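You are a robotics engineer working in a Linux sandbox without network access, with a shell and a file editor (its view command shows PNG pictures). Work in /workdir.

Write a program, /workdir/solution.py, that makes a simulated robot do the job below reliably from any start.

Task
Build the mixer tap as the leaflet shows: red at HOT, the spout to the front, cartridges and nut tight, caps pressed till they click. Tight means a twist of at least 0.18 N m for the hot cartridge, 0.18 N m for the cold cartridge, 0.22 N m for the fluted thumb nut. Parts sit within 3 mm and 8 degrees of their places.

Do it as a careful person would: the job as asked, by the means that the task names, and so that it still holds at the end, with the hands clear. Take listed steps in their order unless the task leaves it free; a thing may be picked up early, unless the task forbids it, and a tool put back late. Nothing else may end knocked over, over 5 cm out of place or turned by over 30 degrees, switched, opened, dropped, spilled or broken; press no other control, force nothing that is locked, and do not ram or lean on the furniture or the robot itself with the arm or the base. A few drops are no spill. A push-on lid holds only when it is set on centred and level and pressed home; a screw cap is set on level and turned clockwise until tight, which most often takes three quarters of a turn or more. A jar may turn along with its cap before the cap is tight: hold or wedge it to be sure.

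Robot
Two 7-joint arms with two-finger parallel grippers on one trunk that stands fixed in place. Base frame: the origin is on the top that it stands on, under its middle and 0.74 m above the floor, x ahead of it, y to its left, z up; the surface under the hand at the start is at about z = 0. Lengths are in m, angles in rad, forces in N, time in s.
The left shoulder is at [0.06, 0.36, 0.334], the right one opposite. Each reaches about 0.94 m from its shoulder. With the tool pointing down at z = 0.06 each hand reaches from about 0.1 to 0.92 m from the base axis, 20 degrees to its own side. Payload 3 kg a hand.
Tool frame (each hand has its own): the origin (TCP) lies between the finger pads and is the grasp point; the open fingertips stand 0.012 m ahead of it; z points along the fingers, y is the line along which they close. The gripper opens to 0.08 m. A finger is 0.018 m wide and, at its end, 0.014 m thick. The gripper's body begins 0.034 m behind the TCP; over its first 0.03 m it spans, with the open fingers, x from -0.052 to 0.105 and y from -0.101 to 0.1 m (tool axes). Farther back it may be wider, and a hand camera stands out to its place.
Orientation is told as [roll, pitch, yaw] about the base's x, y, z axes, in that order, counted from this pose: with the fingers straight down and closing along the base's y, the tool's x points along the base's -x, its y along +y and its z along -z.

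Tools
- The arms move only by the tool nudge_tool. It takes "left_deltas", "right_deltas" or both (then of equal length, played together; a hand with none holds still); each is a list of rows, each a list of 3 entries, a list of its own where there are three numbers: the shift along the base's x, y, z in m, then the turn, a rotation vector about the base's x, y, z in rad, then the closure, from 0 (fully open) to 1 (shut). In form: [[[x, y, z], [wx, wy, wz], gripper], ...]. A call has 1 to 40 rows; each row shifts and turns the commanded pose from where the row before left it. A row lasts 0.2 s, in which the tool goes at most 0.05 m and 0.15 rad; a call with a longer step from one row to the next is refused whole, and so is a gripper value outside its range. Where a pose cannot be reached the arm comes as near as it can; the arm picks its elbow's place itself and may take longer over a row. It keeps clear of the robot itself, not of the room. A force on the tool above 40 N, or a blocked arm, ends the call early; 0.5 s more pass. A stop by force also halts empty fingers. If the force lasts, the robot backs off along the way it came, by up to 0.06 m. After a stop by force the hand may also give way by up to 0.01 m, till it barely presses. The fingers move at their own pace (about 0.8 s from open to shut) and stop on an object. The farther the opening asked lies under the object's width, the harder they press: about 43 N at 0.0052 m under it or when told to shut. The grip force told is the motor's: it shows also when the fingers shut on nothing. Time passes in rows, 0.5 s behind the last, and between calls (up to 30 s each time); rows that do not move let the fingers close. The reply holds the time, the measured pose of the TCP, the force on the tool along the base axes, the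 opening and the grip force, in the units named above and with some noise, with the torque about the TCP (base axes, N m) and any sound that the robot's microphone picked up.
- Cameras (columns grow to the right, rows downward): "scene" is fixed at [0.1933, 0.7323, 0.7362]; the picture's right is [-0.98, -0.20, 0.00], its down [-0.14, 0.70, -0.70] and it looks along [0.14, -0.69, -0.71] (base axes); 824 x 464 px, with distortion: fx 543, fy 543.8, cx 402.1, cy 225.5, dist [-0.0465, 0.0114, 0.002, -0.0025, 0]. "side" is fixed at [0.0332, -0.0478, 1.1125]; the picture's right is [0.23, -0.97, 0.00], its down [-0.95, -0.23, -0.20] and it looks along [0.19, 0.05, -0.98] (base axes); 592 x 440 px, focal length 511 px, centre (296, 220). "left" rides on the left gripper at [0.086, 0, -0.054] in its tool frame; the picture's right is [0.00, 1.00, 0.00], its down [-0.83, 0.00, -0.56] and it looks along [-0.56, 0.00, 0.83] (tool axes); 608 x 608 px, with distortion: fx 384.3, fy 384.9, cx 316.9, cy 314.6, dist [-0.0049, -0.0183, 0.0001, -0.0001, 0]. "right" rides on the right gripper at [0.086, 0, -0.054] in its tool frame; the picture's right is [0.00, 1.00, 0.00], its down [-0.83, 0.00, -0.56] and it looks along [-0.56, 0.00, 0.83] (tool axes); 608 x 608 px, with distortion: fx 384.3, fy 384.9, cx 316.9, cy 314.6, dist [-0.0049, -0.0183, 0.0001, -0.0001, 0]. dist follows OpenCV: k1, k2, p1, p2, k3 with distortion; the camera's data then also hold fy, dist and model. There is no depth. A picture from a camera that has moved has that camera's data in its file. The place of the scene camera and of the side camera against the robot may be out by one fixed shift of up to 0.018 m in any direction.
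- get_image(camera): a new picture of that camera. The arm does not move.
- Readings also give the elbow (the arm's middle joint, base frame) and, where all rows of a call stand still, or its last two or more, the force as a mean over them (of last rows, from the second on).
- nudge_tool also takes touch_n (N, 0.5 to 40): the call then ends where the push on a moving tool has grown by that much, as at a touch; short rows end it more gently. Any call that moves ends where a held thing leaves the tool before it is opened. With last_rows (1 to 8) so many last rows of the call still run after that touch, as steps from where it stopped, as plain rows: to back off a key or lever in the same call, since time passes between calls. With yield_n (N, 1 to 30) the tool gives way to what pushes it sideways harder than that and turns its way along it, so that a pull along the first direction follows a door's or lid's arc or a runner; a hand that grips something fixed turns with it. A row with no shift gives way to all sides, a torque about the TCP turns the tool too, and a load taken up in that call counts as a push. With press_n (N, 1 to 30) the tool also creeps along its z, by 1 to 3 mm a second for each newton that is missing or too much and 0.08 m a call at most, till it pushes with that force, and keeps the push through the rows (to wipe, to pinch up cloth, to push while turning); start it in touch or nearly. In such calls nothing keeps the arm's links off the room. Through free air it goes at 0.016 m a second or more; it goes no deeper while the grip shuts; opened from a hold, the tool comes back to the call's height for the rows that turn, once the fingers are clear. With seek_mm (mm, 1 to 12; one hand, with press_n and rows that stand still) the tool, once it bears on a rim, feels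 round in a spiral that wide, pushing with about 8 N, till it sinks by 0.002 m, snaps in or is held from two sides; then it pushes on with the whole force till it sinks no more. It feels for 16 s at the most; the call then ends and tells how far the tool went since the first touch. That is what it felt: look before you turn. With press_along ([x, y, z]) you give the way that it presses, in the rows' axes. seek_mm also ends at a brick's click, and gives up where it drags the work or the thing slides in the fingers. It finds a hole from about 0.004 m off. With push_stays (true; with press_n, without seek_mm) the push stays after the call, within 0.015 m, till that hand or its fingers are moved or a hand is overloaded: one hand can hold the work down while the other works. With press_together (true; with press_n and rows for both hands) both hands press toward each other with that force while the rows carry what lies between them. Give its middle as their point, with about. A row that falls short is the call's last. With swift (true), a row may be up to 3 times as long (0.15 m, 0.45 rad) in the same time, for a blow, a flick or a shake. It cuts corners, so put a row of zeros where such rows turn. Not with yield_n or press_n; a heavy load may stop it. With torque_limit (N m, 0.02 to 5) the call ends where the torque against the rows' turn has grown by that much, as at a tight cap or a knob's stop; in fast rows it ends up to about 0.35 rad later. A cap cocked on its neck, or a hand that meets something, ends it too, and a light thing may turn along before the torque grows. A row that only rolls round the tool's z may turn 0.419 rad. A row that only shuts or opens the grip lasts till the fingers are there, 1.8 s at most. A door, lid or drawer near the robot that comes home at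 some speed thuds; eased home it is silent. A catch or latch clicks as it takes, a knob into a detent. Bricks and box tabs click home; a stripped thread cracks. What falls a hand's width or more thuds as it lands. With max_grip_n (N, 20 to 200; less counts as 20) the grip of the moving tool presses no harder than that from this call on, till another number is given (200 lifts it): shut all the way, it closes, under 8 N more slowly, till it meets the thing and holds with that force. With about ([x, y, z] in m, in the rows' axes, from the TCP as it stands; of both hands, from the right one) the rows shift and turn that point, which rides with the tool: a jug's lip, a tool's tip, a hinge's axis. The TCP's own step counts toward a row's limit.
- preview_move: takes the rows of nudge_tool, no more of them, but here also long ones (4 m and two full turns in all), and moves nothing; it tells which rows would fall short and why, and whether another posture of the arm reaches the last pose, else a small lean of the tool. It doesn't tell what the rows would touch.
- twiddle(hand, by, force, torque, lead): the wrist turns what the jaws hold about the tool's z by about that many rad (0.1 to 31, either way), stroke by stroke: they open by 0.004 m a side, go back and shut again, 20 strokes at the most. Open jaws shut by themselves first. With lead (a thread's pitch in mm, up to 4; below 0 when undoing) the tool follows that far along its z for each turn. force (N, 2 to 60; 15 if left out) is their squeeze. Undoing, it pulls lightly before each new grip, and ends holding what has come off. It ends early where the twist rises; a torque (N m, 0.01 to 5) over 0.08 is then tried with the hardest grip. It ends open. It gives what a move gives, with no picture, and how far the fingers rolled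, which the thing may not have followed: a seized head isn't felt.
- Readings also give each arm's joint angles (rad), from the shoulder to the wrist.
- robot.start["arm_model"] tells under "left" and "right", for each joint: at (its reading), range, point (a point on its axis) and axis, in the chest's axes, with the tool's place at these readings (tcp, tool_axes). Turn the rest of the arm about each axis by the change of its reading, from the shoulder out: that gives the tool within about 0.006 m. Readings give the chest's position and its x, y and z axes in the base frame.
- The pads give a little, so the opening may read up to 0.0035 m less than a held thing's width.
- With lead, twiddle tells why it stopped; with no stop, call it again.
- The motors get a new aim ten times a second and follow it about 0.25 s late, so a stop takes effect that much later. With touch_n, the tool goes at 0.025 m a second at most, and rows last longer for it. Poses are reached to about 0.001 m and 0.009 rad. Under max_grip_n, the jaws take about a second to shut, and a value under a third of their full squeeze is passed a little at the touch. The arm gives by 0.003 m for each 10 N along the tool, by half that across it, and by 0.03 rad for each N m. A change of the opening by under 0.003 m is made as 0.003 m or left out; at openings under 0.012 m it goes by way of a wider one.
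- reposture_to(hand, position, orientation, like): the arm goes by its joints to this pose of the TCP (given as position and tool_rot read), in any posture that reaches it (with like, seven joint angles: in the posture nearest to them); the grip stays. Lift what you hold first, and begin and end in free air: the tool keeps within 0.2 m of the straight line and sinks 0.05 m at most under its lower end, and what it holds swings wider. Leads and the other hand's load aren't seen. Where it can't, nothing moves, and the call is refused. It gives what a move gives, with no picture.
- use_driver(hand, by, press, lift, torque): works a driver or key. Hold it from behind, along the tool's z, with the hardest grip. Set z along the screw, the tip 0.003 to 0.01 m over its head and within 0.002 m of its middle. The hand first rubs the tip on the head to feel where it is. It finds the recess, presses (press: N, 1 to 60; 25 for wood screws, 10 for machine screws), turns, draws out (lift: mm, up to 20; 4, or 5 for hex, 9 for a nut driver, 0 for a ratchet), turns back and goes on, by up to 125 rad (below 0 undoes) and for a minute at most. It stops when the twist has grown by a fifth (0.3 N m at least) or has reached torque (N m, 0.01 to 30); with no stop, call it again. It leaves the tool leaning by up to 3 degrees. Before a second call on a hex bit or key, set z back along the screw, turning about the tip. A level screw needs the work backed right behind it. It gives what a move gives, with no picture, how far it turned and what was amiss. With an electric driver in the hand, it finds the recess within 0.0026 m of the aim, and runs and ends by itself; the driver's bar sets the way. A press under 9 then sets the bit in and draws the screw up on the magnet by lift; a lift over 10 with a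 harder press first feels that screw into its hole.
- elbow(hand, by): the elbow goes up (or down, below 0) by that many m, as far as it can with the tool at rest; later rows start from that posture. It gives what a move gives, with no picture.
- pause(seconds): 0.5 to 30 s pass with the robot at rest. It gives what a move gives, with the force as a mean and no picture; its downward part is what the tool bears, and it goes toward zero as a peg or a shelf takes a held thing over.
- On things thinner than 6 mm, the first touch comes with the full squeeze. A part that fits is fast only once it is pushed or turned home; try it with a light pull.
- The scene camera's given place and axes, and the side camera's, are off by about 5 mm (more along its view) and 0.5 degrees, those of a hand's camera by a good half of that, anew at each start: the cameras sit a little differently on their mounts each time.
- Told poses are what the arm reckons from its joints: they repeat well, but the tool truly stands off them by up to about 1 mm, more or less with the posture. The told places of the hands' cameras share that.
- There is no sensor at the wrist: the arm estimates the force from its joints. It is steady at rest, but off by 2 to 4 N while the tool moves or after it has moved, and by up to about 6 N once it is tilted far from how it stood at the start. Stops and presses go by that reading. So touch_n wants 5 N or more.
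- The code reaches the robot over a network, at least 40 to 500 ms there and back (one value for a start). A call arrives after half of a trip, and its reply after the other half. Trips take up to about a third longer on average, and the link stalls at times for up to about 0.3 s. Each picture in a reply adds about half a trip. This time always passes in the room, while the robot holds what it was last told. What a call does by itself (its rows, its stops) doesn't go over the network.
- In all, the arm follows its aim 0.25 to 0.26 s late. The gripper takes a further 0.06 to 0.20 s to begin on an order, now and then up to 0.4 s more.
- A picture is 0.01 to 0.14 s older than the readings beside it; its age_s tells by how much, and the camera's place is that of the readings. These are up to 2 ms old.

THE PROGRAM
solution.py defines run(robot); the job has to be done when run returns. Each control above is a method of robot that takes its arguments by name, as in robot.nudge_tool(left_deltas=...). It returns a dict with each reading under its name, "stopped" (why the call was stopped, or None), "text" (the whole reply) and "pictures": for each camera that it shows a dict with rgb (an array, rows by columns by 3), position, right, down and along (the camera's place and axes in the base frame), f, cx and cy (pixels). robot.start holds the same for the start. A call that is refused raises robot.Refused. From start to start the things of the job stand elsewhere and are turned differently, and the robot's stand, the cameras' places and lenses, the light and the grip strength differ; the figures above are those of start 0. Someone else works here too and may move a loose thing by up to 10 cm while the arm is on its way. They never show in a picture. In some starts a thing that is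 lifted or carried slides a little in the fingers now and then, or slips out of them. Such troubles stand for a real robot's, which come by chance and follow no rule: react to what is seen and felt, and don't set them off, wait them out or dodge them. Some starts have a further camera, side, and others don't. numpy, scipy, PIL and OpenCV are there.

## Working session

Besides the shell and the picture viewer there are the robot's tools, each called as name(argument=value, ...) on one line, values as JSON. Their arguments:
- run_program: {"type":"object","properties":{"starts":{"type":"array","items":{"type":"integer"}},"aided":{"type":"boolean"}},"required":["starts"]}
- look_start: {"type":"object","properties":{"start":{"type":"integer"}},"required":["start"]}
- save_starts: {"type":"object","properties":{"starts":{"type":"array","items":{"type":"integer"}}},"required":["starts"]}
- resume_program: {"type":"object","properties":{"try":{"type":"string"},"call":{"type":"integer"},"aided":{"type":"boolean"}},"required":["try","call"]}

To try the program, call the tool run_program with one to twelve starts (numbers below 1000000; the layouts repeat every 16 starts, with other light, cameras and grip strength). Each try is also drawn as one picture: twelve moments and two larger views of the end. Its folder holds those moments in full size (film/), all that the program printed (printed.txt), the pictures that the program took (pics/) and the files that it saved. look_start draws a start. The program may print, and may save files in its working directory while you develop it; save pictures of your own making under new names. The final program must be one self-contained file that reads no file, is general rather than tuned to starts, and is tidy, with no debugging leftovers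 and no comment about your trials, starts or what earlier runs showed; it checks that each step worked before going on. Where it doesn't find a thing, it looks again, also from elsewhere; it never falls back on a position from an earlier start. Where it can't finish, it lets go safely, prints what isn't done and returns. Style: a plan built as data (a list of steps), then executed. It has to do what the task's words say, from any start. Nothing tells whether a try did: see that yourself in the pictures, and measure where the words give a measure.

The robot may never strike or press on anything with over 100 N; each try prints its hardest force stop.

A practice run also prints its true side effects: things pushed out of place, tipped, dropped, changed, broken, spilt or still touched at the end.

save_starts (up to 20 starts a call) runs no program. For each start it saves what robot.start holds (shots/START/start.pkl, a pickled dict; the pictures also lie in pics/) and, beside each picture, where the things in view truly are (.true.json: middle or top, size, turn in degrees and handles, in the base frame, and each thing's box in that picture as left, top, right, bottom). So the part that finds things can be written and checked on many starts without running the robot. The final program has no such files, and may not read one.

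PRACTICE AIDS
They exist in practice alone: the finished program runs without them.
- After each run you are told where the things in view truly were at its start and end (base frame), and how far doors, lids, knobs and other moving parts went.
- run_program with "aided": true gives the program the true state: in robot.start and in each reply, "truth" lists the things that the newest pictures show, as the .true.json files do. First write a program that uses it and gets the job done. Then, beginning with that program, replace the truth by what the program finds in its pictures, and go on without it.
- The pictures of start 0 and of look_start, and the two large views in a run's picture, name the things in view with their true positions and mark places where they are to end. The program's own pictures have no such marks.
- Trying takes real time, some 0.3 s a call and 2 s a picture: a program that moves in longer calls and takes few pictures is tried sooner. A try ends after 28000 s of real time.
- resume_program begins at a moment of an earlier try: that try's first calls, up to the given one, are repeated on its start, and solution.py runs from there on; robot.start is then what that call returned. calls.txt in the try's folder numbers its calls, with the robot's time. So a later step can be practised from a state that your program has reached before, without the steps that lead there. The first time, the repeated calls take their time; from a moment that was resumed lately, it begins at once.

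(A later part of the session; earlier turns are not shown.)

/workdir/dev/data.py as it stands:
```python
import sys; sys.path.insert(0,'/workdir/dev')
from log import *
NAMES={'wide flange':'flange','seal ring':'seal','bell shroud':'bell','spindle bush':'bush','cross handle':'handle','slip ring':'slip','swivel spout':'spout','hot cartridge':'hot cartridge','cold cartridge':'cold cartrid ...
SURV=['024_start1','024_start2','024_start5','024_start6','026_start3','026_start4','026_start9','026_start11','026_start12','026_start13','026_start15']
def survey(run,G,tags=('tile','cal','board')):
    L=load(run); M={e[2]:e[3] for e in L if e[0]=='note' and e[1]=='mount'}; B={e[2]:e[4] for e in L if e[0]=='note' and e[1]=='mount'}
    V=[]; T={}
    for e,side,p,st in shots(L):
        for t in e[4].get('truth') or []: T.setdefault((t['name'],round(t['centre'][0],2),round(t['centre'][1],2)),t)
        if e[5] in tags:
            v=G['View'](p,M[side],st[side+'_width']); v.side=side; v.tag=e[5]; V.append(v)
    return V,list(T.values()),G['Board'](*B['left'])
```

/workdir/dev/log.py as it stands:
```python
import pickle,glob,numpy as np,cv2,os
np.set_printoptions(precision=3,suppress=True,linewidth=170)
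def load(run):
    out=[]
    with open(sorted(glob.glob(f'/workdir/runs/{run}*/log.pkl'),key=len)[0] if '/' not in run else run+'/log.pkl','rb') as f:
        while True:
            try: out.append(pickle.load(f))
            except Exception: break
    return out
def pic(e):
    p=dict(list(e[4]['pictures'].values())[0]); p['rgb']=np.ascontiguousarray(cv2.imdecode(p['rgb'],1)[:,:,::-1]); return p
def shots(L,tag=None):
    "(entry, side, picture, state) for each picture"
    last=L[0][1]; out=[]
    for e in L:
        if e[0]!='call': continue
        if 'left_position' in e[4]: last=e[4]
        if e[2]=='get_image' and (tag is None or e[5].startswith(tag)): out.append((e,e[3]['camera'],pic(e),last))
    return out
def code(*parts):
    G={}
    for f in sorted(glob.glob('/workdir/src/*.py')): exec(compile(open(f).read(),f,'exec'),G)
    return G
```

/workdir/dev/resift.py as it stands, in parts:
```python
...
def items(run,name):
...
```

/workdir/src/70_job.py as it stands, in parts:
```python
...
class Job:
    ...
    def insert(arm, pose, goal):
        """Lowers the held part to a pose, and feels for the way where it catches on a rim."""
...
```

```bash
cd /workdir && export OMP_NUM_THREADS=1; cat > tmp/q1.py <<'E'
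import sys; sys.path.insert(0,'dev')
from log import *
L=load('039_start2')
print(L[0][1]['left_position'],L[0][1]['right_position'],L[0][1]['arm_model']['left']['point'][1], L[0][1]['chest position'])
for e in L:
    if e[0]=='call' and e[2]=='preview_move' and 78<=e[1]<=100:
        print(e[1],e[3],e[4]['text'][:900]); print()
E
python tmp/q1.py | cut -c1-700; ls runs | grep start2$
```

```text
[0.5132, 0.2622, 0.3288] [0.5913, -0.2096, 0.291] [0.06, 0.36, 0.0] [-0.0002, -0.0001, 0.334]
82 {'right_deltas': [[[-0.04397021779174687, 0.06683277599611098, -0.06695117708874955], [0.0, 0.0, 0.0], 0.52], [[0.0, 0.0, -0.055], [0.0, 0.0, 0.0], 0.52]]} right hand would fall short: row 2 (row 2: the arm would meet the robot's body; short by 0.032 m and 0.0 rad; no clear posture reaches the last pose from here; it does with the tool turned by [0.07, 0.244, 0.0] rad about the base axes)

84 {'right_deltas': [[[-0.04397021779174687, 0.06683277599611098, -0.0661414471787324], [0.0, 0.0, 0.0], 0.52], [[0.0, 0.0, -0.055], [0.0, 0.0, 0.0], 0.52]]} right hand would fall short: row 2 (row 2: the arm would meet the robot's body; short by 0.036 m and 0.0 rad; no clear posture reaches the last pose from here; it does with the tool turned by [0.0, 0.244, 0.087] rad about the base axes)

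86 {'right_deltas': [[[-0.022764093219026782, 0.03289066828015905, -0.06606974353995115], [0.0, 0.0, 0.0], 0.52], [[0.0, 0.0, -0.055], [0.0, 0.0, 0.0], 0.52]]} right hand would fall short: row 1, 2 (row 1: the arm would meet the robot's body; short by 0.014 m and 0.0 rad; no clear posture reaches the last pose from here; it does with the tool turned by [-0.07, 0.244, 0.0] rad about the base axes)

89 {'right_deltas': [[[-0.04397021779174687, 0.06683277599611098, -0.0656541794098777], [0.0, 0.0, 0.0], 0.52], [[0.0, 0.0, -0.05500000000000001], [0.0, 0.0, 0.0], 0.52]]} right hand would fall short: row 2 (row 2: the arm would meet the robot's body; short by 0.024 m and 0.0 rad; no clear posture reaches the last pose from here; it does with the tool turned by [0.017, 0.244, 0.087] rad about the base axes)

92 {'right_deltas': [[[-0.022432922564717545, 0.033117427212955214, -0.06568331466973831], [0.0, 0.0, 0.0], 0.52], [[0.0, 0.0, -0.055], [0.0, 0.0, 0.0], 0.52]]} right hand would fall short: row 1, 2 (row 1: the arm would meet the robot's body; short by 0.023 m and 0.0 rad; no clear posture reaches the last pose from here; it does with the tool turned by [0.07, 0.209, -0.14] rad about the base axes)

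96 {'left_deltas': [[[-0.022764093219026782, 0.03289066828015905, -0.06606974353995115], [0.0, 0.0, 0.0], 0.52], [[0.0, 0.0, -0.055], [0.0, 0.0, 0.0], 0.52]]} left hand would fall short: row 1, 2 (row 1: the arm would meet the robot's body; short by 0.014 m and 0.0 rad; no clear posture reaches the last pose from here; it does with the tool turned by [0.052, 0.209, -0.14] rad about the base axes)

98 {'left_deltas': [[[-0.022432922564717545, 0.033117427212955214, -0.06568331466973831], [0.0, 0.0, 0.0], 0.52], [[0.0, 0.0, -0.055], [0.0, 0.0, 0.0], 0.52]]} left hand would fall short: row 1, 2 (row 1: the arm would meet the robot's body; short by 0.024 m and 0.0 rad; no clear posture reaches the last pose from here; it does with the tool turned by [0.07, 0.209, -0.14] rad about the base axes)

024_start2
029_start2
030_start2
035_start2
036_start2
039_start2
```

```bash
cd /workdir && export OMP_NUM_THREADS=1; for r in 030_start2 036_start2; do echo == $r; python dev/notes.py $r | cut -c1-200 | head -24; done; echo == 039_start5;  python dev/notes.py 039_start5 | cut -c1-200 | tail -60
```

```text
== 030_start2
45 plan flange right [484, 102, 14] yaw -5.0 lean 0 
56 in flange 24.0/24.0
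61 plan flange left [43, -155, 17] yaw -6.0 lean 0.8 
63 TROUBLE the left arm finds no clear way
63 plan flange left [45, -155, 16] yaw -6.0 lean 0.95 
73 TROUBLE the flange slipped out of the left hand
147 TROUBLE no flange is to be seen
181 TROUBLE no flange is to be seen
215 TROUBLE no flange is to be seen
== 036_start2
45 plan flange right [484, 101, 14] yaw -5.0 lean 0 
55 TROUBLE the flange slipped out of the right hand
69 sift flange 1.20>1.05 [484, 94, 5] t180 | true [484, 94, 5] t180
69 plan flange left [484, 94, 14] yaw 5.9 lean 0.0 ASIDE
78 TROUBLE the flange slipped out of the left hand
91 sift flange 1.18>1.04 [510, 201, 5] t180 | true [510, 201, 5] t180
91 plan flange left [510, 201, 14] yaw 0.4 lean 0.0 ASIDE
101 in flange -0.1/0.0
117 sift flange 1.22>1.04 [573, 435, 5] t180 | true [573, 435, 5] t180
117 plan flange left [572, 436, 16] yaw -0.6 lean -0.45 ASIDE
128 in flange 2.5/0.2
132 plan flange left [560, 442, 29] yaw 4.7 lean -0.45 ASIDE
141 TROUBLE the jaws did not close on the flange as they should
155 sift flange 1.10>0.90 [558, 467, 5] t180 | true [558, 467, 5] t180
155 plan flange left [559, 467, 16] yaw 2.9 lean -0.45 ASIDE
162 high flange
171 in flange 2.8/0.2
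175 plan flange left [560, 471, 28] yaw 4.7 lean -0.35 ASIDE
183 TROUBLE the jaws did not close on the flange as they should
197 sift flange 1.12>0.98 [566, 500, 5] t180 | true [560, 468, 29] t88
197 plan flange left [566, 500, 16] yaw 3.3 lean -0.45 ASIDE
208 in flange 1.8/0.2
212 plan flange left [560, 500, 25] yaw 4.7 lean -0.2 ASIDE
213 TROUBLE the left arm finds no clear way
== 039_start5
264 plan bell left [307, -212, 41] yaw -0.5 lean 0 
275 in bell 33.9/34.0
280 plan bush right [351, -110, 14] yaw 0.0 lean 0 
293 in bush 77.1/77.0
309 in spout -0.1/0.0
330 in spout -0.3/0.0
351 in spout -0.2/0.0
372 in spout 0.0/0.0
393 in spout 0.1/0.0
414 in spout -0.0/0.0
423 TROUBLE no hand can bring the bush to its place
435 in spout 0.0/0.0
456 in spout -0.1/0.0
477 in spout 0.2/0.0
498 in spout -0.3/0.0
519 in spout -0.1/0.0
540 in spout -0.0/0.0
549 TROUBLE no hand can bring the bush to its place
561 in spout -0.0/0.0
582 in spout 0.0/0.0
603 in spout -0.1/0.0
624 in spout 0.2/0.0
645 in spout 0.2/0.0
666 in spout 0.1/0.0
675 TROUBLE no hand can bring the bush to its place
687 in spout 0.1/0.0
708 in spout 0.1/0.0
729 in spout -0.1/0.0
750 in spout 0.1/0.0
771 in spout 0.0/0.0
792 in spout -0.1/0.0
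801 TROUBLE no hand can bring the bush to its place
813 in spout -0.1/0.0
834 in spout -0.1/0.0
855 in spout 0.1/0.0
876 in spout 0.3/0.0
897 in spout -0.1/0.0
918 in spout -0.1/0.0
927 TROUBLE no hand can bring the bush to its place
939 in spout 0.3/0.0
960 in spout -0.2/0.0
981 in spout -0.0/0.0
1002 in spout 0.2/0.0
1023 in spout 0.2/0.0
1044 in spout 0.1/0.0
1053 TROUBLE no hand can bring the bush to its place
1065 in spout -0.3/0.0
1086 in spout 0.1/0.0
1107 in spout -0.2/0.0
1128 in spout -0.0/0.0
1149 in spout -0.2/0.0
1170 in spout 0.0/0.0
1179 TROUBLE no hand can bring the bush to its place
1191 in spout 0.5/0.0
1212 in spout 0.2/0.0
1233 in spout -0.1/0.0
1254 in spout -0.2/0.0
1275 in spout -0.1/0.0
1296 in spout 0.0/0.0
1305 TROUBLE no hand can bring the bush to its place
```

```bash
cd /workdir && export OMP_NUM_THREADS=1; cat > tmp/q2.py <<'E'
import sys,glob,re; sys.path.insert(0,'dev')
from log import *
import os
for d in sorted(os.listdir('runs')):
    if d[:3]<'022': continue
    try: L=load(d)
    except Exception as e: continue
    n=0;b=0
    for e in L:
        if e[0]=='call' and e[2]=='preview_move':
            n+=1
            if 'fall short' in e[4]['text']:
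                b+=1; print(d,e[1],e[5],e[4]['text'][:150].replace('\n',' '))
E
python tmp/q2.py | cut -c1-210 | head -100; ls shots | head -40
```

```text
025_start12 7  left hand would fall short: row 6, 7, 8, 9, 10, 11, 12, 13, 14, 15, 16, 17, 18, 19, 20, 21, 22, 23 (row 6: joint 2, 4 at its end (1 is at the shoulder
025_start12 11  left hand would fall short: row 5, 6, 7, 8, 9, 10, 11, 12, 13, 14, 15 (row 5: joint 2, 4 at its end (1 is at the shoulder); short by 0.017 m and 0.052
025_start12 40  left hand would fall short: row 25, 26, 27, 28, 29 (row 25: joint 3 at its end (1 is at the shoulder); short by 0.004 m and 0.0 rad; another posture o
025_start12 42  left hand would fall short: row 19, 20, 21, 22, 23, 24, 25, 26, 27, 28, 29 (row 19: the arm would meet the robot's body; short by 0.004 m and 0.0 rad;
025_start12 44  left hand would fall short: row 13, 14, 15, 16, 17, 18, 19, 20, 21, 22, 23, 24, 25, 26, 27, 28, 29 (row 13: joint 1 at its end (1 is at the shoulder);
025_start12 46  left hand would fall short: row 3, 4, 5, 6, 7, 8, 9, 10, 11, 12, 13, 14, 15, 16, 17, 18, 19, 20, 21 (row 3: joint 5, 6 at its end (1 is at the shoulde
025_start12 52  left hand would fall short: row 17, 18, 19, 20, 21, 22, 23, 24, 25, 26, 27, 28, 29 (row 17: the arm would meet the robot's body; short by 0.004 m and 
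025_start12 59  left hand would fall short: row 8 (row 8: the arm would meet the other arm; short by 0.009 m and 0.017 rad; no clear posture reaches the last pose fro
025_start12 84  left hand would fall short: row 9, 10, 11, 12, 13, 14, 15, 16, 17, 18, 19, 20, 21, 22 (row 9: joint 2, 4 at its end (1 is at the shoulder); short by 0
025_start12 86  left hand would fall short: row 11, 12, 13, 14, 15, 16, 17, 18, 19, 20, 21, 22, 23, 24, 25, 26, 27, 28, 29 (row 11: the arm would meet the robot's bod
025_start12 88  left hand would fall short: row 29 (row 29: the arm would meet the robot's body; short by 0.005 m and 0.0 rad; no clear posture reaches the last pose 
025_start12 92  left hand would fall short: row 3, 4, 5, 6, 7, 8, 9, 10, 11, 12, 13 (row 3: the arm would meet the robot's body; short by 0.004 m and 0.035 rad; no cl
025_start12 101  left hand would fall short: row 15, 16, 17, 18, 19, 20, 21, 22 (row 15: the arm would meet the robot's body; short by 0.013 m and 0.105 rad; another p
025_start12 103  left hand would fall short: row 5 (row 5: the arm would meet the robot's body; short by 0.004 m and 0.0 rad; no clear posture reaches the last pose fr
025_start12 117  left hand would fall short: row 4, 5, 6, 7, 8, 9, 10, 11, 12, 13, 14, 15, 16, 17, 18, 19, 20, 21, 22, 23, 24, 25, 26, 27, 28, 29 (row 4: the arm would
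025_start12 121  left hand would fall short: row 2, 3, 4, 5, 6, 7, 8, 9, 10, 11, 12, 13, 14 (row 2: the arm would meet the robot's body; short by 0.003 m and 0.052 rad
025_start12 148  right hand would fall short: row 9, 12, 13, 14, 15, 16, 17, 18, 19, 20, 21, 22, 23, 24, 25, 26, 27, 28, 29 (row 9: the arm would meet the robot's body
025_start12 192  right hand would fall short: row 4, 10, 11, 12, 13, 14, 15, 16, 17, 18, 19 (row 4: the arm would meet the robot's body; short by 0.004 m and 0.07 rad;
025_start12 208  right hand would fall short: row 13, 14, 15, 16 (row 13: the arm would meet the other arm; short by 0.007 m and 0.052 rad; no clear posture reaches th
025_start12 228  right hand would fall short: row 11, 12, 13, 14, 15, 16, 17, 18, 19, 20, 21, 22, 23, 24, 25, 26, 27, 28, 29 (row 11: the arm would meet the robot's bo
025_start12 234  right hand would fall short: row 27, 28, 29 (row 27: joint 3 at its end (1 is at the shoulder); short by 0.004 m and 0.0 rad; another posture of the a
025_start12 236  right hand would fall short: row 26, 27, 28, 29 (row 26: joint 3 at its end (1 is at the shoulder); short by 0.004 m and 0.0 rad; another posture of t
025_start5 5  left hand would fall short: row 27, 28, 29 (row 27: joint 3 at its end (1 is at the shoulder); short by 0.003 m and 0.0 rad; another posture of the ar
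025_start5 13  left hand would fall short: row 10, 11, 12, 13, 14, 15, 16, 17, 18, 19, 20, 21, 22, 23, 24, 25, 26, 27, 28, 29 (row 10: the arm would meet the robot's
025_start5 23  left hand would fall short: row 12 (row 12: the arm would meet the other arm; short by 0.019 m and 0.07 rad; no clear posture reaches the last pose fr
025_start5 76  left hand would fall short: row 10, 11, 12, 13, 14, 15, 16, 17, 18, 19, 20, 21, 22, 23, 24, 25, 26, 27, 28, 29 (row 10: the arm would meet the robot's
025_start5 86  left hand would fall short: row 3, 4, 5 (row 3: joint 4 at its end (1 is at the shoulder); short by 0.019 m and 0.07 rad; another posture of the arm r
025_start5 106  left hand would fall short: row 7, 8, 9, 10, 11, 12, 13 (row 7: the arm would meet the other arm; short by 0.009 m and 0.07 rad; another posture of th
025_start5 113  left hand would fall short: row 11, 12, 13, 14, 15, 16, 17, 18, 19, 20, 21, 22, 23, 24, 25, 26, 27, 28, 29 (row 11: the arm would meet the robot's bod
025_start5 119  left hand would fall short: row 26, 27, 28, 29 (row 26: joint 3 at its end (1 is at the shoulder); short by 0.004 m and 0.0 rad; another posture of th
025_start5 134  right hand would fall short: row 12 (row 12: the arm would meet the robot's body; short by 0.005 m and 0.017 rad; no clear posture reaches the last po
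025_start5 138  right hand would fall short: row 6, 7 (row 6: joint 4 at its end (1 is at the shoulder); short by 0.019 m and 0.07 rad; another posture of the arm rea
025_start5 144  right hand would fall short: row 10, 11, 12, 13 (row 10: the arm would meet the robot's body; short by 0.038 m and 0.07 rad; another posture of the ar
025_start5 146  right hand would fall short: row 10, 11, 12, 13, 14, 15, 16, 17, 18, 19, 20 (row 10: the arm would meet the robot's body; short by 0.022 m and 0.122 r
025_start5 156  right hand would fall short: row 27, 28, 29 (row 27: the arm would meet the robot's body; short by 0.004 m and 0.0 rad; no clear posture reaches the l
025_start5 182  right hand would fall short: row 14 (row 14: the arm would meet the robot's body; short by 0.009 m and 0.14 rad; no clear posture reaches the last pos
025_start5 186  right hand would fall short: row 21, 22, 23, 24, 25, 26, 27, 28, 29 (row 21: the arm would meet the robot's body; short by 0.003 m and 0.0 rad; no cle
025_start5 196  right hand would fall short: row 14, 15 (row 14: the arm would meet the robot's body; short by 0.029 m and 0.052 rad; no clear posture reaches the las
025_start5 204  right hand would fall short: row 3, 4, 5, 6, 7, 8, 9, 10, 11, 12, 13, 14, 15, 16, 17, 18, 19, 20, 21, 22, 23, 24, 25, 26, 27, 28, 29 (row 3: the arm w
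025_start5 243  right hand would fall short: row 2, 3, 4, 5, 6, 7, 8, 9, 10, 11, 12, 13 (row 2: joint 4 at its end (1 is at the shoulder); short by 0.006 m and 0.017 
034_start10 283 tile right hand would fall short: row 2 (row 2: the arm would meet the robot's body; short by 0.008 m and 0.0 rad; another posture of the arm reaches the l
035_start2 110 done flange right hand would fall short: row 2 (row 2: the arm would meet the robot's body; short by 0.039 m and 0.0 rad; no clear posture reaches the last pose f
039_start2 82 done flange right hand would fall short: row 2 (row 2: the arm would meet the robot's body; short by 0.032 m and 0.0 rad; no clear posture reaches the last pose f
039_start2 84 done flange right hand would fall short: row 2 (row 2: the arm would meet the robot's body; short by 0.036 m and 0.0 rad; no clear posture reaches the last pose f
039_start2 86 done flange right hand would fall short: row 1, 2 (row 1: the arm would meet the robot's body; short by 0.014 m and 0.0 rad; no clear posture reaches the last pos
039_start2 89 done flange right hand would fall short: row 2 (row 2: the arm would meet the robot's body; short by 0.024 m and 0.0 rad; no clear posture reaches the last pose f
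039_start2 92 done flange right hand would fall short: row 1, 2 (row 1: the arm would meet the robot's body; short by 0.023 m and 0.0 rad; no clear posture reaches the last pos
039_start2 96 done flange left hand would fall short: row 1, 2 (row 1: the arm would meet the robot's body; short by 0.014 m and 0.0 rad; no clear posture reaches the last pose
039_start2 98 done flange left hand would fall short: row 1, 2 (row 1: the arm would meet the robot's body; short by 0.024 m and 0.0 rad; no clear posture reaches the last pose
039_start9 428 tile left hand would fall short: row 1, 2 (row 1: joint 4 at its end (1 is at the shoulder); short by 0.004 m and 0.0 rad; another posture of the arm reach
0
1
10
11
12
13
14
15
2
3
4
5
6
7
8
9
```

```bash
cd /workdir && export OMP_NUM_THREADS=1; ls shots/2 shots/2/pics; cat > tmp/q3.py <<'E'
import json,glob
for s in range(16):
    things={}
    for f in glob.glob(f'shots/{s}/pics/*.true.json'):
        d=json.load(open(f))
        T=d if isinstance(d,list) else d.get('things',d)
        for t in T:
            c=t.get('centre') or t.get('top') or t.get('middle')
            things[t['name']]=c
    import numpy as np
    out=[]
    for n,c in things.items():
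        if c is None: continue
        c=np.array(c); d=min(np.hypot(c[0]-.06,abs(c[1])-.36),np.hypot(c[0]+.01,c[1])+0.04)
        if d<0.22: out.append(f'{n[:22]} ({c[0]*1e3:.0f},{c[1]*1e3:.0f},{c[2]*1e3:.0f}) d{d*1e3:.0f}')
    print(s,len(things),' | '.join(out))
E
python tmp/q3.py
```

```text
shots/2:
pics
start.pkl

shots/2/pics:
000_left.json
000_left.png
000_left.true.json
000_right.json
000_right.png
000_right.true.json
000_scene.json
000_scene.png
000_scene.true.json
000_side.json
000_side.png
000_side.true.json
0 10 seal ring (170,-241,27) d162 | slip ring (196,-346,27) d137 | hot cartridge (264,299,34) d213 | cold cartridge (183,-293,34) d140
1 10 seal ring (124,-100,27) d207 | slip ring (89,-203,27) d160 | swivel spout (148,170,23) d209 | hot cartridge (196,396,34) d141 | cold cartridge (106,-152,34) d213
2 10 wide flange (39,-156,5) d204 | spindle bush (260,-383,6) d201 | hot cartridge (161,171,34) d214
3 10 seal ring (144,-79,27) d213 | cross handle (241,-387,7) d183 | slip ring (114,-183,27) d185
4 10 bell shroud (127,-237,22) d140 | slip ring (252,-413,27) d199 | cold cartridge (268,-361,34) d208
5 10 cross handle (110,-24,7) d162 | swivel spout (261,273,23) d219 | hot cartridge (187,460,34) d162
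6 10 seal ring (145,-471,27) d140 | swivel spout (212,-244,23) d191 | cold cartridge (172,-518,34) d194
7 10 wide flange (152,-26,5) d204
8 10 seal ring (167,-7,27) d217 | bell shroud (227,-288,22) d182 | hot cartridge (212,352,34) d152 | cold cartridge (158,-60,34) d218
9 10 slip ring (218,-297,27) d170 | hot cartridge (271,355,34) d211 | cold cartridge (248,-251,34) d217
10 10 wide flange (226,-486,5) d208 | seal ring (244,-258,27) d210 | bell shroud (168,-169,22) d219 | slip ring (232,-365,27) d172 | cold cartridge (238,-311,34) d185
11 10 seal ring (181,-249,27) d164 | spindle bush (189,-436,6) d150 | slip ring (195,-356,27) d135 | cold cartridge (188,-303,34) d140
12 10 swivel spout (239,348,23) d179 | hot cartridge (183,541,34) d219
13 10 seal ring (247,-350,27) d187 | bell shroud (112,-159,22) d208 | slip ring (193,-443,27) d157 | hot cartridge (117,92,34) d197 | cold cartridge (220,-396,34) d164
14 10 seal ring (255,-295,27) d206 | spindle bush (142,-204,6) d176 | cold cartridge (269,-347,34) d209
15 10 spindle bush (171,-179,6) d212 | hot cartridge (268,403,34) d212
```

```bash
cd /workdir && sed -n 1,140p src/30_parts.py
```

```text
# ---------------------------------------------------------------- the parts

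@dataclass(frozen=True, eq=False)
class Kind:
    """A kind of part. Lengths are in mm, heights count from its foot, and limbs run along its x."""
    name: str
    count: int
    radius: float
    height: float
    tint: Callable      # the colour in which it stands out
    drum: tuple         # radius, lower and upper end of its body in that colour
    face: float         # the height of its upper face
    bands: tuple        # pairs of radii: one on the face, one off it
    rims: tuple         # radius and height of its sharp round edges, as seen from above
    under: tuple        # the same from below; none where both ends are alike
    tips: float         # the height to which the fingertips come down on it
    width: float        # what the jaws read on it
    racked: float = 0   # the height of its foot where it comes on a rack
    brass: tuple = ()   # further drums, of brass
    hole: float = 0     # the radius of the hole through a thin ring
    limbs: int = 0      # how many stand out round it, evenly spaced
    limb: tuple = ()    # distance, height and radius along one of them
    nozzle: tuple = ()  # the same for what hangs from its end
    flats: int = 0      # how many flats it has for the jaws
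    squashed: float = 0  # what the jaws read on a soft ring with nothing inside it
    grip: float = 200   # the hardest that it may be gripped, in N

    @property
    def middle(self):
        return UP * (self.drum[1] + self.drum[2]) / 2 * MM

    def limb_points(self, aside, lift):
        """Points along every limb, moved by these shares of its radius, and the way that each limb runs."""
        path = np.array(self.limb, float)
        along = np.linspace(path[0, 0], path[-1, 0], 24 // self.limbs)
        height, radius = (np.interp(along, path[:, 0], path[:, i]) for i in (1, 2))
        points = np.c_[along, aside * radius, height + lift * radius] * MM
        ways = np.gradient(points, axis=0)
        turns = turn(UP, np.arange(self.limbs) * 2 * np.pi / self.limbs)
        return [np.vstack(v @ turns.swapaxes(1, 2)) for v in (points, ways / norm(ways, axis=1)[:, None])]

    def footprint(self, yaw):
        """Points round the ground that it covers."""
        points = [np.zeros(3), self.radius * MM * circle(10)]
        if self.limbs:
            points.append(self.limb_points(0, 0)[0][2::3] * [1.2, 1.2, 0])
        return np.vstack(points) @ turn(UP, yaw).T

    def balls(self):
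        """The middles and radii of balls that make up its limbs."""
        found = [[x, 0, z, radius] for x, z, radius in self.nozzle] * np.full((1, 4), MM) if self.nozzle else np.zeros((0, 4))
        if self.limbs:
            core, side = (self.limb_points(aside, 0)[0][1::2] for aside in (0, 1))
            found = np.vstack([found, np.c_[core, norm(side - core, axis=1)]])
        return found[:, :3], found[:, 3]

    @lru_cache(None)
    def hull(self, share=1.0):
        """Points all round its outside, or round this share of its thickness."""
        rims = [MM * (share * radius * circle(12) + end * UP) for radius, *ends in (self.drum, *self.brass) for end in ends]
        return np.vstack(rims + [at + share * radius * np.r_[np.eye(3), -np.eye(3)] for at, radius in zip(*self.balls())])


def cartridge(name, tint):
    return Kind(name, 1, 14.5, 56.5, tint, (12, 21, 30.2), 30, ((8.5, 18),), ((4, 55.4), (12, 30.2)), ((7, 0),), 14, 24,
                racked=6, brass=((13, 10, 21), (7, 0, 10), (4, 30, 56)), flats=6)


def cap(name, tint):
    return Kind(name, 1, 11, 12, tint, (11, 0, 10), 10, ((8, 14.5), (1, 14.5)), ((11, 10),), ((11, 0), (4.2, 0)), 0, 20.7)


KINDS = {kind.name: kind for kind in (
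    Kind('spout', 1, 18, 32, pale, (18, 0, 31), 31.5, ((13, 6), (15.5, 21)), ((9.4, 30.6), (18, 30.6), (10.6, 32)),
         ((18, 0), (9.4, 0)), 22, 35.2, limbs=1, limb=((22, 14.5, 7.5), (45, 17, 7.5), (72, 36, 7.5), (95, 38, 7.5)),
         nozzle=((108, 10, 9.5), (107, 30, 8))),
    Kind('handle', 2, 15, 14, pale, (13.6, 0, 13), 13, ((10.5, 5.5),), ((8, 13), (13.6, 12), (12, 14)), (),
         0, 27.6, limbs=4, limb=((16.5, 7, 3.7), (20.5, 7, 3.7), (23.5, 7, 5), (26, 7, 5))),
    cartridge('hot cartridge', red),
    cartridge('cold cartridge', blue),
    Kind('flange', 2, 26, 10, pale, (25.5, 0, 9.5), 9.5, ((18, 13), (22, 27.5)), ((15.6, 9.7), (24.6, 9.2)),
         ((15.6, 0), (26, 0)), 0, 50.3),
    Kind('slip ring', 2, 17, 5, pale, (17, 0, 5), 5, ((12.5, 6), (14.5, 20)), ((9.4, 4.4), (17, 4.8)), (), 0, 32.5,
         racked=24, hole=9.4),
    Kind('seal', 2, 15.2, 5.5, dark, (14.8, 2, 3.5), 4, ((13.3, 5.5), (13.3, 18.5)), ((15.2, 2.5), (11.6, 3.6)), (), 0.5, 28.6,
         racked=24, hole=11.6, squashed=13.5, grip=20),
    Kind('bell', 2, 20.5, 43, pale, (20, 0, 41), 42, ((7.5, 2), (14.5, 22)), ((4.8, 43), (19.2, 40), (16, 43)),
         ((20.5, 0), (18, 0)), 29, 39.5),
    Kind('bush', 2, 7.5, 12.5, pale, (7.5, 0, 12.5), 12, ((6, 2), (6, 10.5)), ((4.4, 12), (7.5, 12)), (), 0, 14.1),
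    cap('red cap', red),
    cap('blue cap', blue),
    Kind('nut', 1, 17, 20.5, pale, (16.5, 0, 16), 15, ((11, 20), (2, 20)), ((16.5, 13.5), (12.8, 17.5)), ((17, 0), (4.5, 0)),
         5, 33))}


@dataclass(eq=False)
class Part:
    kind: Kind
    foot: np.ndarray
    yaw: float = 0.0
    score: float = 0.0

    def posts(self):
        kind, z = self.kind, self.foot[2]
        if kind.flats:
            return [post(self.foot, kind.radius * MM, z + kind.face * MM), post(self.foot, 4.5 * MM, z + kind.height * MM)]
        posts = [post(self.foot, kind.radius * MM, z + kind.height * MM)]
        for i in range(kind.limbs):
            way = MM * heading(self.yaw + i * 2 * np.pi / kind.limbs)
            for (start, _, _), (end, height, radius) in zip(kind.limb, kind.limb[1:]):
                end += 15 * (end > 90)
                posts.append(post(self.foot[:2] + start * way, radius * MM, z + (height + radius) * MM,
                                  self.foot[:2] + end * way))
        return posts


@dataclass(eq=False)
class Rack:
    xy: np.ndarray
    yaw: float

    def posts(self):
        along, across = heading(self.yaw), heading(self.yaw + np.pi / 2)
        posts = [post(self.xy + aside * across - 0.068 * along, 0.009, RACK_TOP, self.xy + aside * across + 0.068 * along)
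                 for aside in (-0.016, 0, 0.016)]
        return posts + [post(self.xy + end * along, 0.0125, 0.024) for end in (-0.054, 0.054)]

    def holds(self, xy):
        return min(norm(self.xy + place * heading(self.yaw) - xy[:2]) for place in (-0.054, 0, 0.054)) < 0.012


# ---------------------------------------------------------------- finding things

def steepness(view, points):
    """The weight of a view at these points: the more, the more steeply it looks down on them."""
    rays = points - view.origin.astype(points.dtype)
    return (rays[..., 2] ** 2 / np.sum(rays ** 2, -1)) ** 3


def contrast(kind, on, off):
```

```bash
cd /workdir && export OMP_NUM_THREADS=1; tail -45 runs/025_start12/solution.py; cat dev/log.py | head -40; for r in 024_start2 029_start2 035_start2; do echo == $r; python dev/notes.py $r | cut -c1-200 | grep -A3 "plan seal"; done;  for r in $(ls runs | grep 'start5$'); do echo == $r; python dev/notes.py $r 2>/dev/null| cut -c1-200 | grep -A1 "plan bush"; done
```

```text
            s.n += 1
            try: r = getattr(s.r, name)(**kw)
            except s.Refused as e:
                _pk.dump(('refused', s.n, name, kw, str(e)), s.f); raise
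            d = dict(r)
            if d.get('pictures'):
                d['pictures'] = {c: {**p, 'rgb': cv2.imencode('.jpg', p['rgb'][:, :, ::-1], [cv2.IMWRITE_JPEG_QUALITY, 98, cv2.IMWRITE_JPEG_SAMPLING_FACTOR, cv2.IMWRITE_JPEG_SAMPLING_FACTOR_444])[1]} for c, p in d['pictures'].items()}
            if 'left_position' in r: s.last = r
            _pk.dump(('call', s.n, name, kw, d, s.tag, _time.time() - s.t0), s.f); s.f.flush()
            return r
        return call
def run(robot):
    robot = Spy(robot); link = Link(robot)
    room = Room(sides=(-0.75, 0.75))
    L, R = arms = [Arm(link, room, s) for s in ('left', 'right')]
    L.other, R.other = R, L
    rng = np.random.default_rng(int(L.pose.at[0] * 1e4))
    room.leaflet_foot = 0.5
    for arm in arms:
        arm.other.rest(); sg = np.sign(arm.chain.shoulder[1]); n = 0
        while n < 60:
            xy = np.array([rng.uniform(0.03, 0.33), sg * rng.uniform(-0.33, 0.55)])
            if xy[0] > 0.25 and rng.random() < 0.5: continue
            yaw = arm.bearing_to(xy) + rng.normal() * 1.0; lean = rng.choice([0, 0, 0.2, 0.35, 0.5, 0.65, 0.8, 0.95])
            pose = Pose(point(xy, 0.16), yaw, lean); q, st = arm.posture(pose)
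            if q is None: continue
            g = arm.gaps(q)
            if g[0] < 0.02 or g[1] < -0.005: continue
            post_ = arm.checked([pose])
            if not post_:
                hub = Pose(point(arm.chain.shoulder[:2] + 0.42 * heading(arm.bearing_to(xy) * 0.6), 0.25), arm.bearing_to(xy) * 0.6)
                try: arm.travel(hub)
                except Trouble as e: continue
                if not arm.checked([pose]): continue
            n += 1; q0 = arm.read('joint angles')
            try: link.call('reposture_to', hand=arm.side, position=pose.at.tolist(), like=q.tolist(), orientation=[0.0, float(lean), float(wrap(yaw))]); ok = True
            except Trouble: ok = False
            if ok:
                arm.pose, arm.axes = pose, pose.axes
                if link.readings['stopped']: arm.take_measured_pose(); print('STOP', link.readings['stopped'])
                t = link.call('preview_move', **{arm.side + '_deltas': [arm.row((0, 0, -0.005))] * 29})['text']
            else:
                t = link.call('preview_move', **{arm.side + '_deltas': arm.rows_through([pose], 0.04)[:40]})['text']
            robot.note('probe', arm.side, pose.at, yaw, lean, q, q0, ok, t, arm.read('joint angles'), arm.other.read('joint angles'))
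    robot.close()
import pickle,glob,numpy as np,cv2,os
np.set_printoptions(precision=3,suppress=True,linewidth=170)
def load(run):
    out=[]
    with open(sorted(glob.glob(f'/workdir/runs/{run}*/log.pkl'),key=len)[0] if '/' not in run else run+'/log.pkl','rb') as f:
        while True:
            try: out.append(pickle.load(f))
            except Exception: break
    return out
def pic(e):
    p=dict(list(e[4]['pictures'].values())[0]); p['rgb']=np.ascontiguousarray(cv2.imdecode(p['rgb'],1)[:,:,::-1]); return p
def shots(L,tag=None):
    "(entry, side, picture, state) for each picture"
    last=L[0][1]; out=[]
    for e in L:
        if e[0]!='call': continue
        if 'left_position' in e[4]: last=e[4]
        if e[2]=='get_image' and (tag is None or e[5].startswith(tag)): out.append((e,e[3]['camera'],pic(e),last))
    return out
def code(*parts):
    G={}
    for f in sorted(glob.glob('/workdir/src/*.py')): exec(compile(open(f).read(),f,'exec'),G)
    return G
== 024_start2
== 029_start2
129 plan seal right [360, -316, 38] yaw 0.6 lean 0.2 
146 in seal 46.2/46.0
155 pre hot cartridge [161, 167, 6] [161, 171, 6] face 0.85 | true [161, 171, 34] t0
170 in hot cartridge 0.0/0.0
174 plan seal left [151, 222, 39] yaw -1.0 lean 0.8 
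192 in seal 45.7/46.0
196 plan hot cartridge right [120, -42, 26] yaw 2.6 lean 0 
214 in hot cartridge 45.8/45.0
== 035_start2
106 plan seal right [150, 224, 38] yaw -0.3 lean 0.2 
110 TROUBLE the right arm cannot reach down there
110 plan seal right [150, 224, 39] yaw -1.6 lean 0.5 
118 high seal
124 TROUBLE the seal slipped out of the right hand
137 sift seal 1.10>0.99 [214, 135, 2] t11 | true [213, 135, 3] t0
137 plan seal right [218, 135, 14] yaw 3.0 lean 0.0 ASIDE
148 in seal 0.9/1.0
166 sift seal 1.19>1.04 [119, -12, 1] t0 | true [119, -12, 3] t0
166 plan seal right [121, -11, 17] yaw -5.6 lean 0.8 
177 in seal 50.7/51.4
182 TROUBLE the seal does not sit as it should
182 plan seal right [369, 48, 58] yaw 2.0 lean 0 
187 pre seal [369, 48, 46] [371, 42, 46] face -0.10 | true [367, 36, 46] t43
187 TROUBLE the seal is not where it was
207 sift seal 0.59>0.52 [426, -96, 19] t66 | true [367, 36, 46] t43
--
288 plan seal right [508, -322, 15] yaw 3.0 lean -0.2 ASIDE
296 TROUBLE there is no free place on the table
296 TROUBLE there is no free place on the table
296 TROUBLE there is no free place on the table
== 024_start5
== 025_start5
== 029_start5
292 plan bush right [350, -110, 14] yaw -5.2 lean 0 
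313 in bush 76.8/77.0
== 030_start5
218 plan bush right [350, -111, 14] yaw -2.4 lean 0 
231 in bush 77.1/77.0
--
257 plan bush left [188, 317, 16] yaw 0.0 lean 0.95 
268 in bush 77.2/77.0
== 032_start5
== 036_start5
== 039_start5
280 plan bush right [351, -110, 14] yaw 0.0 lean 0 
293 in bush 77.1/77.0
```

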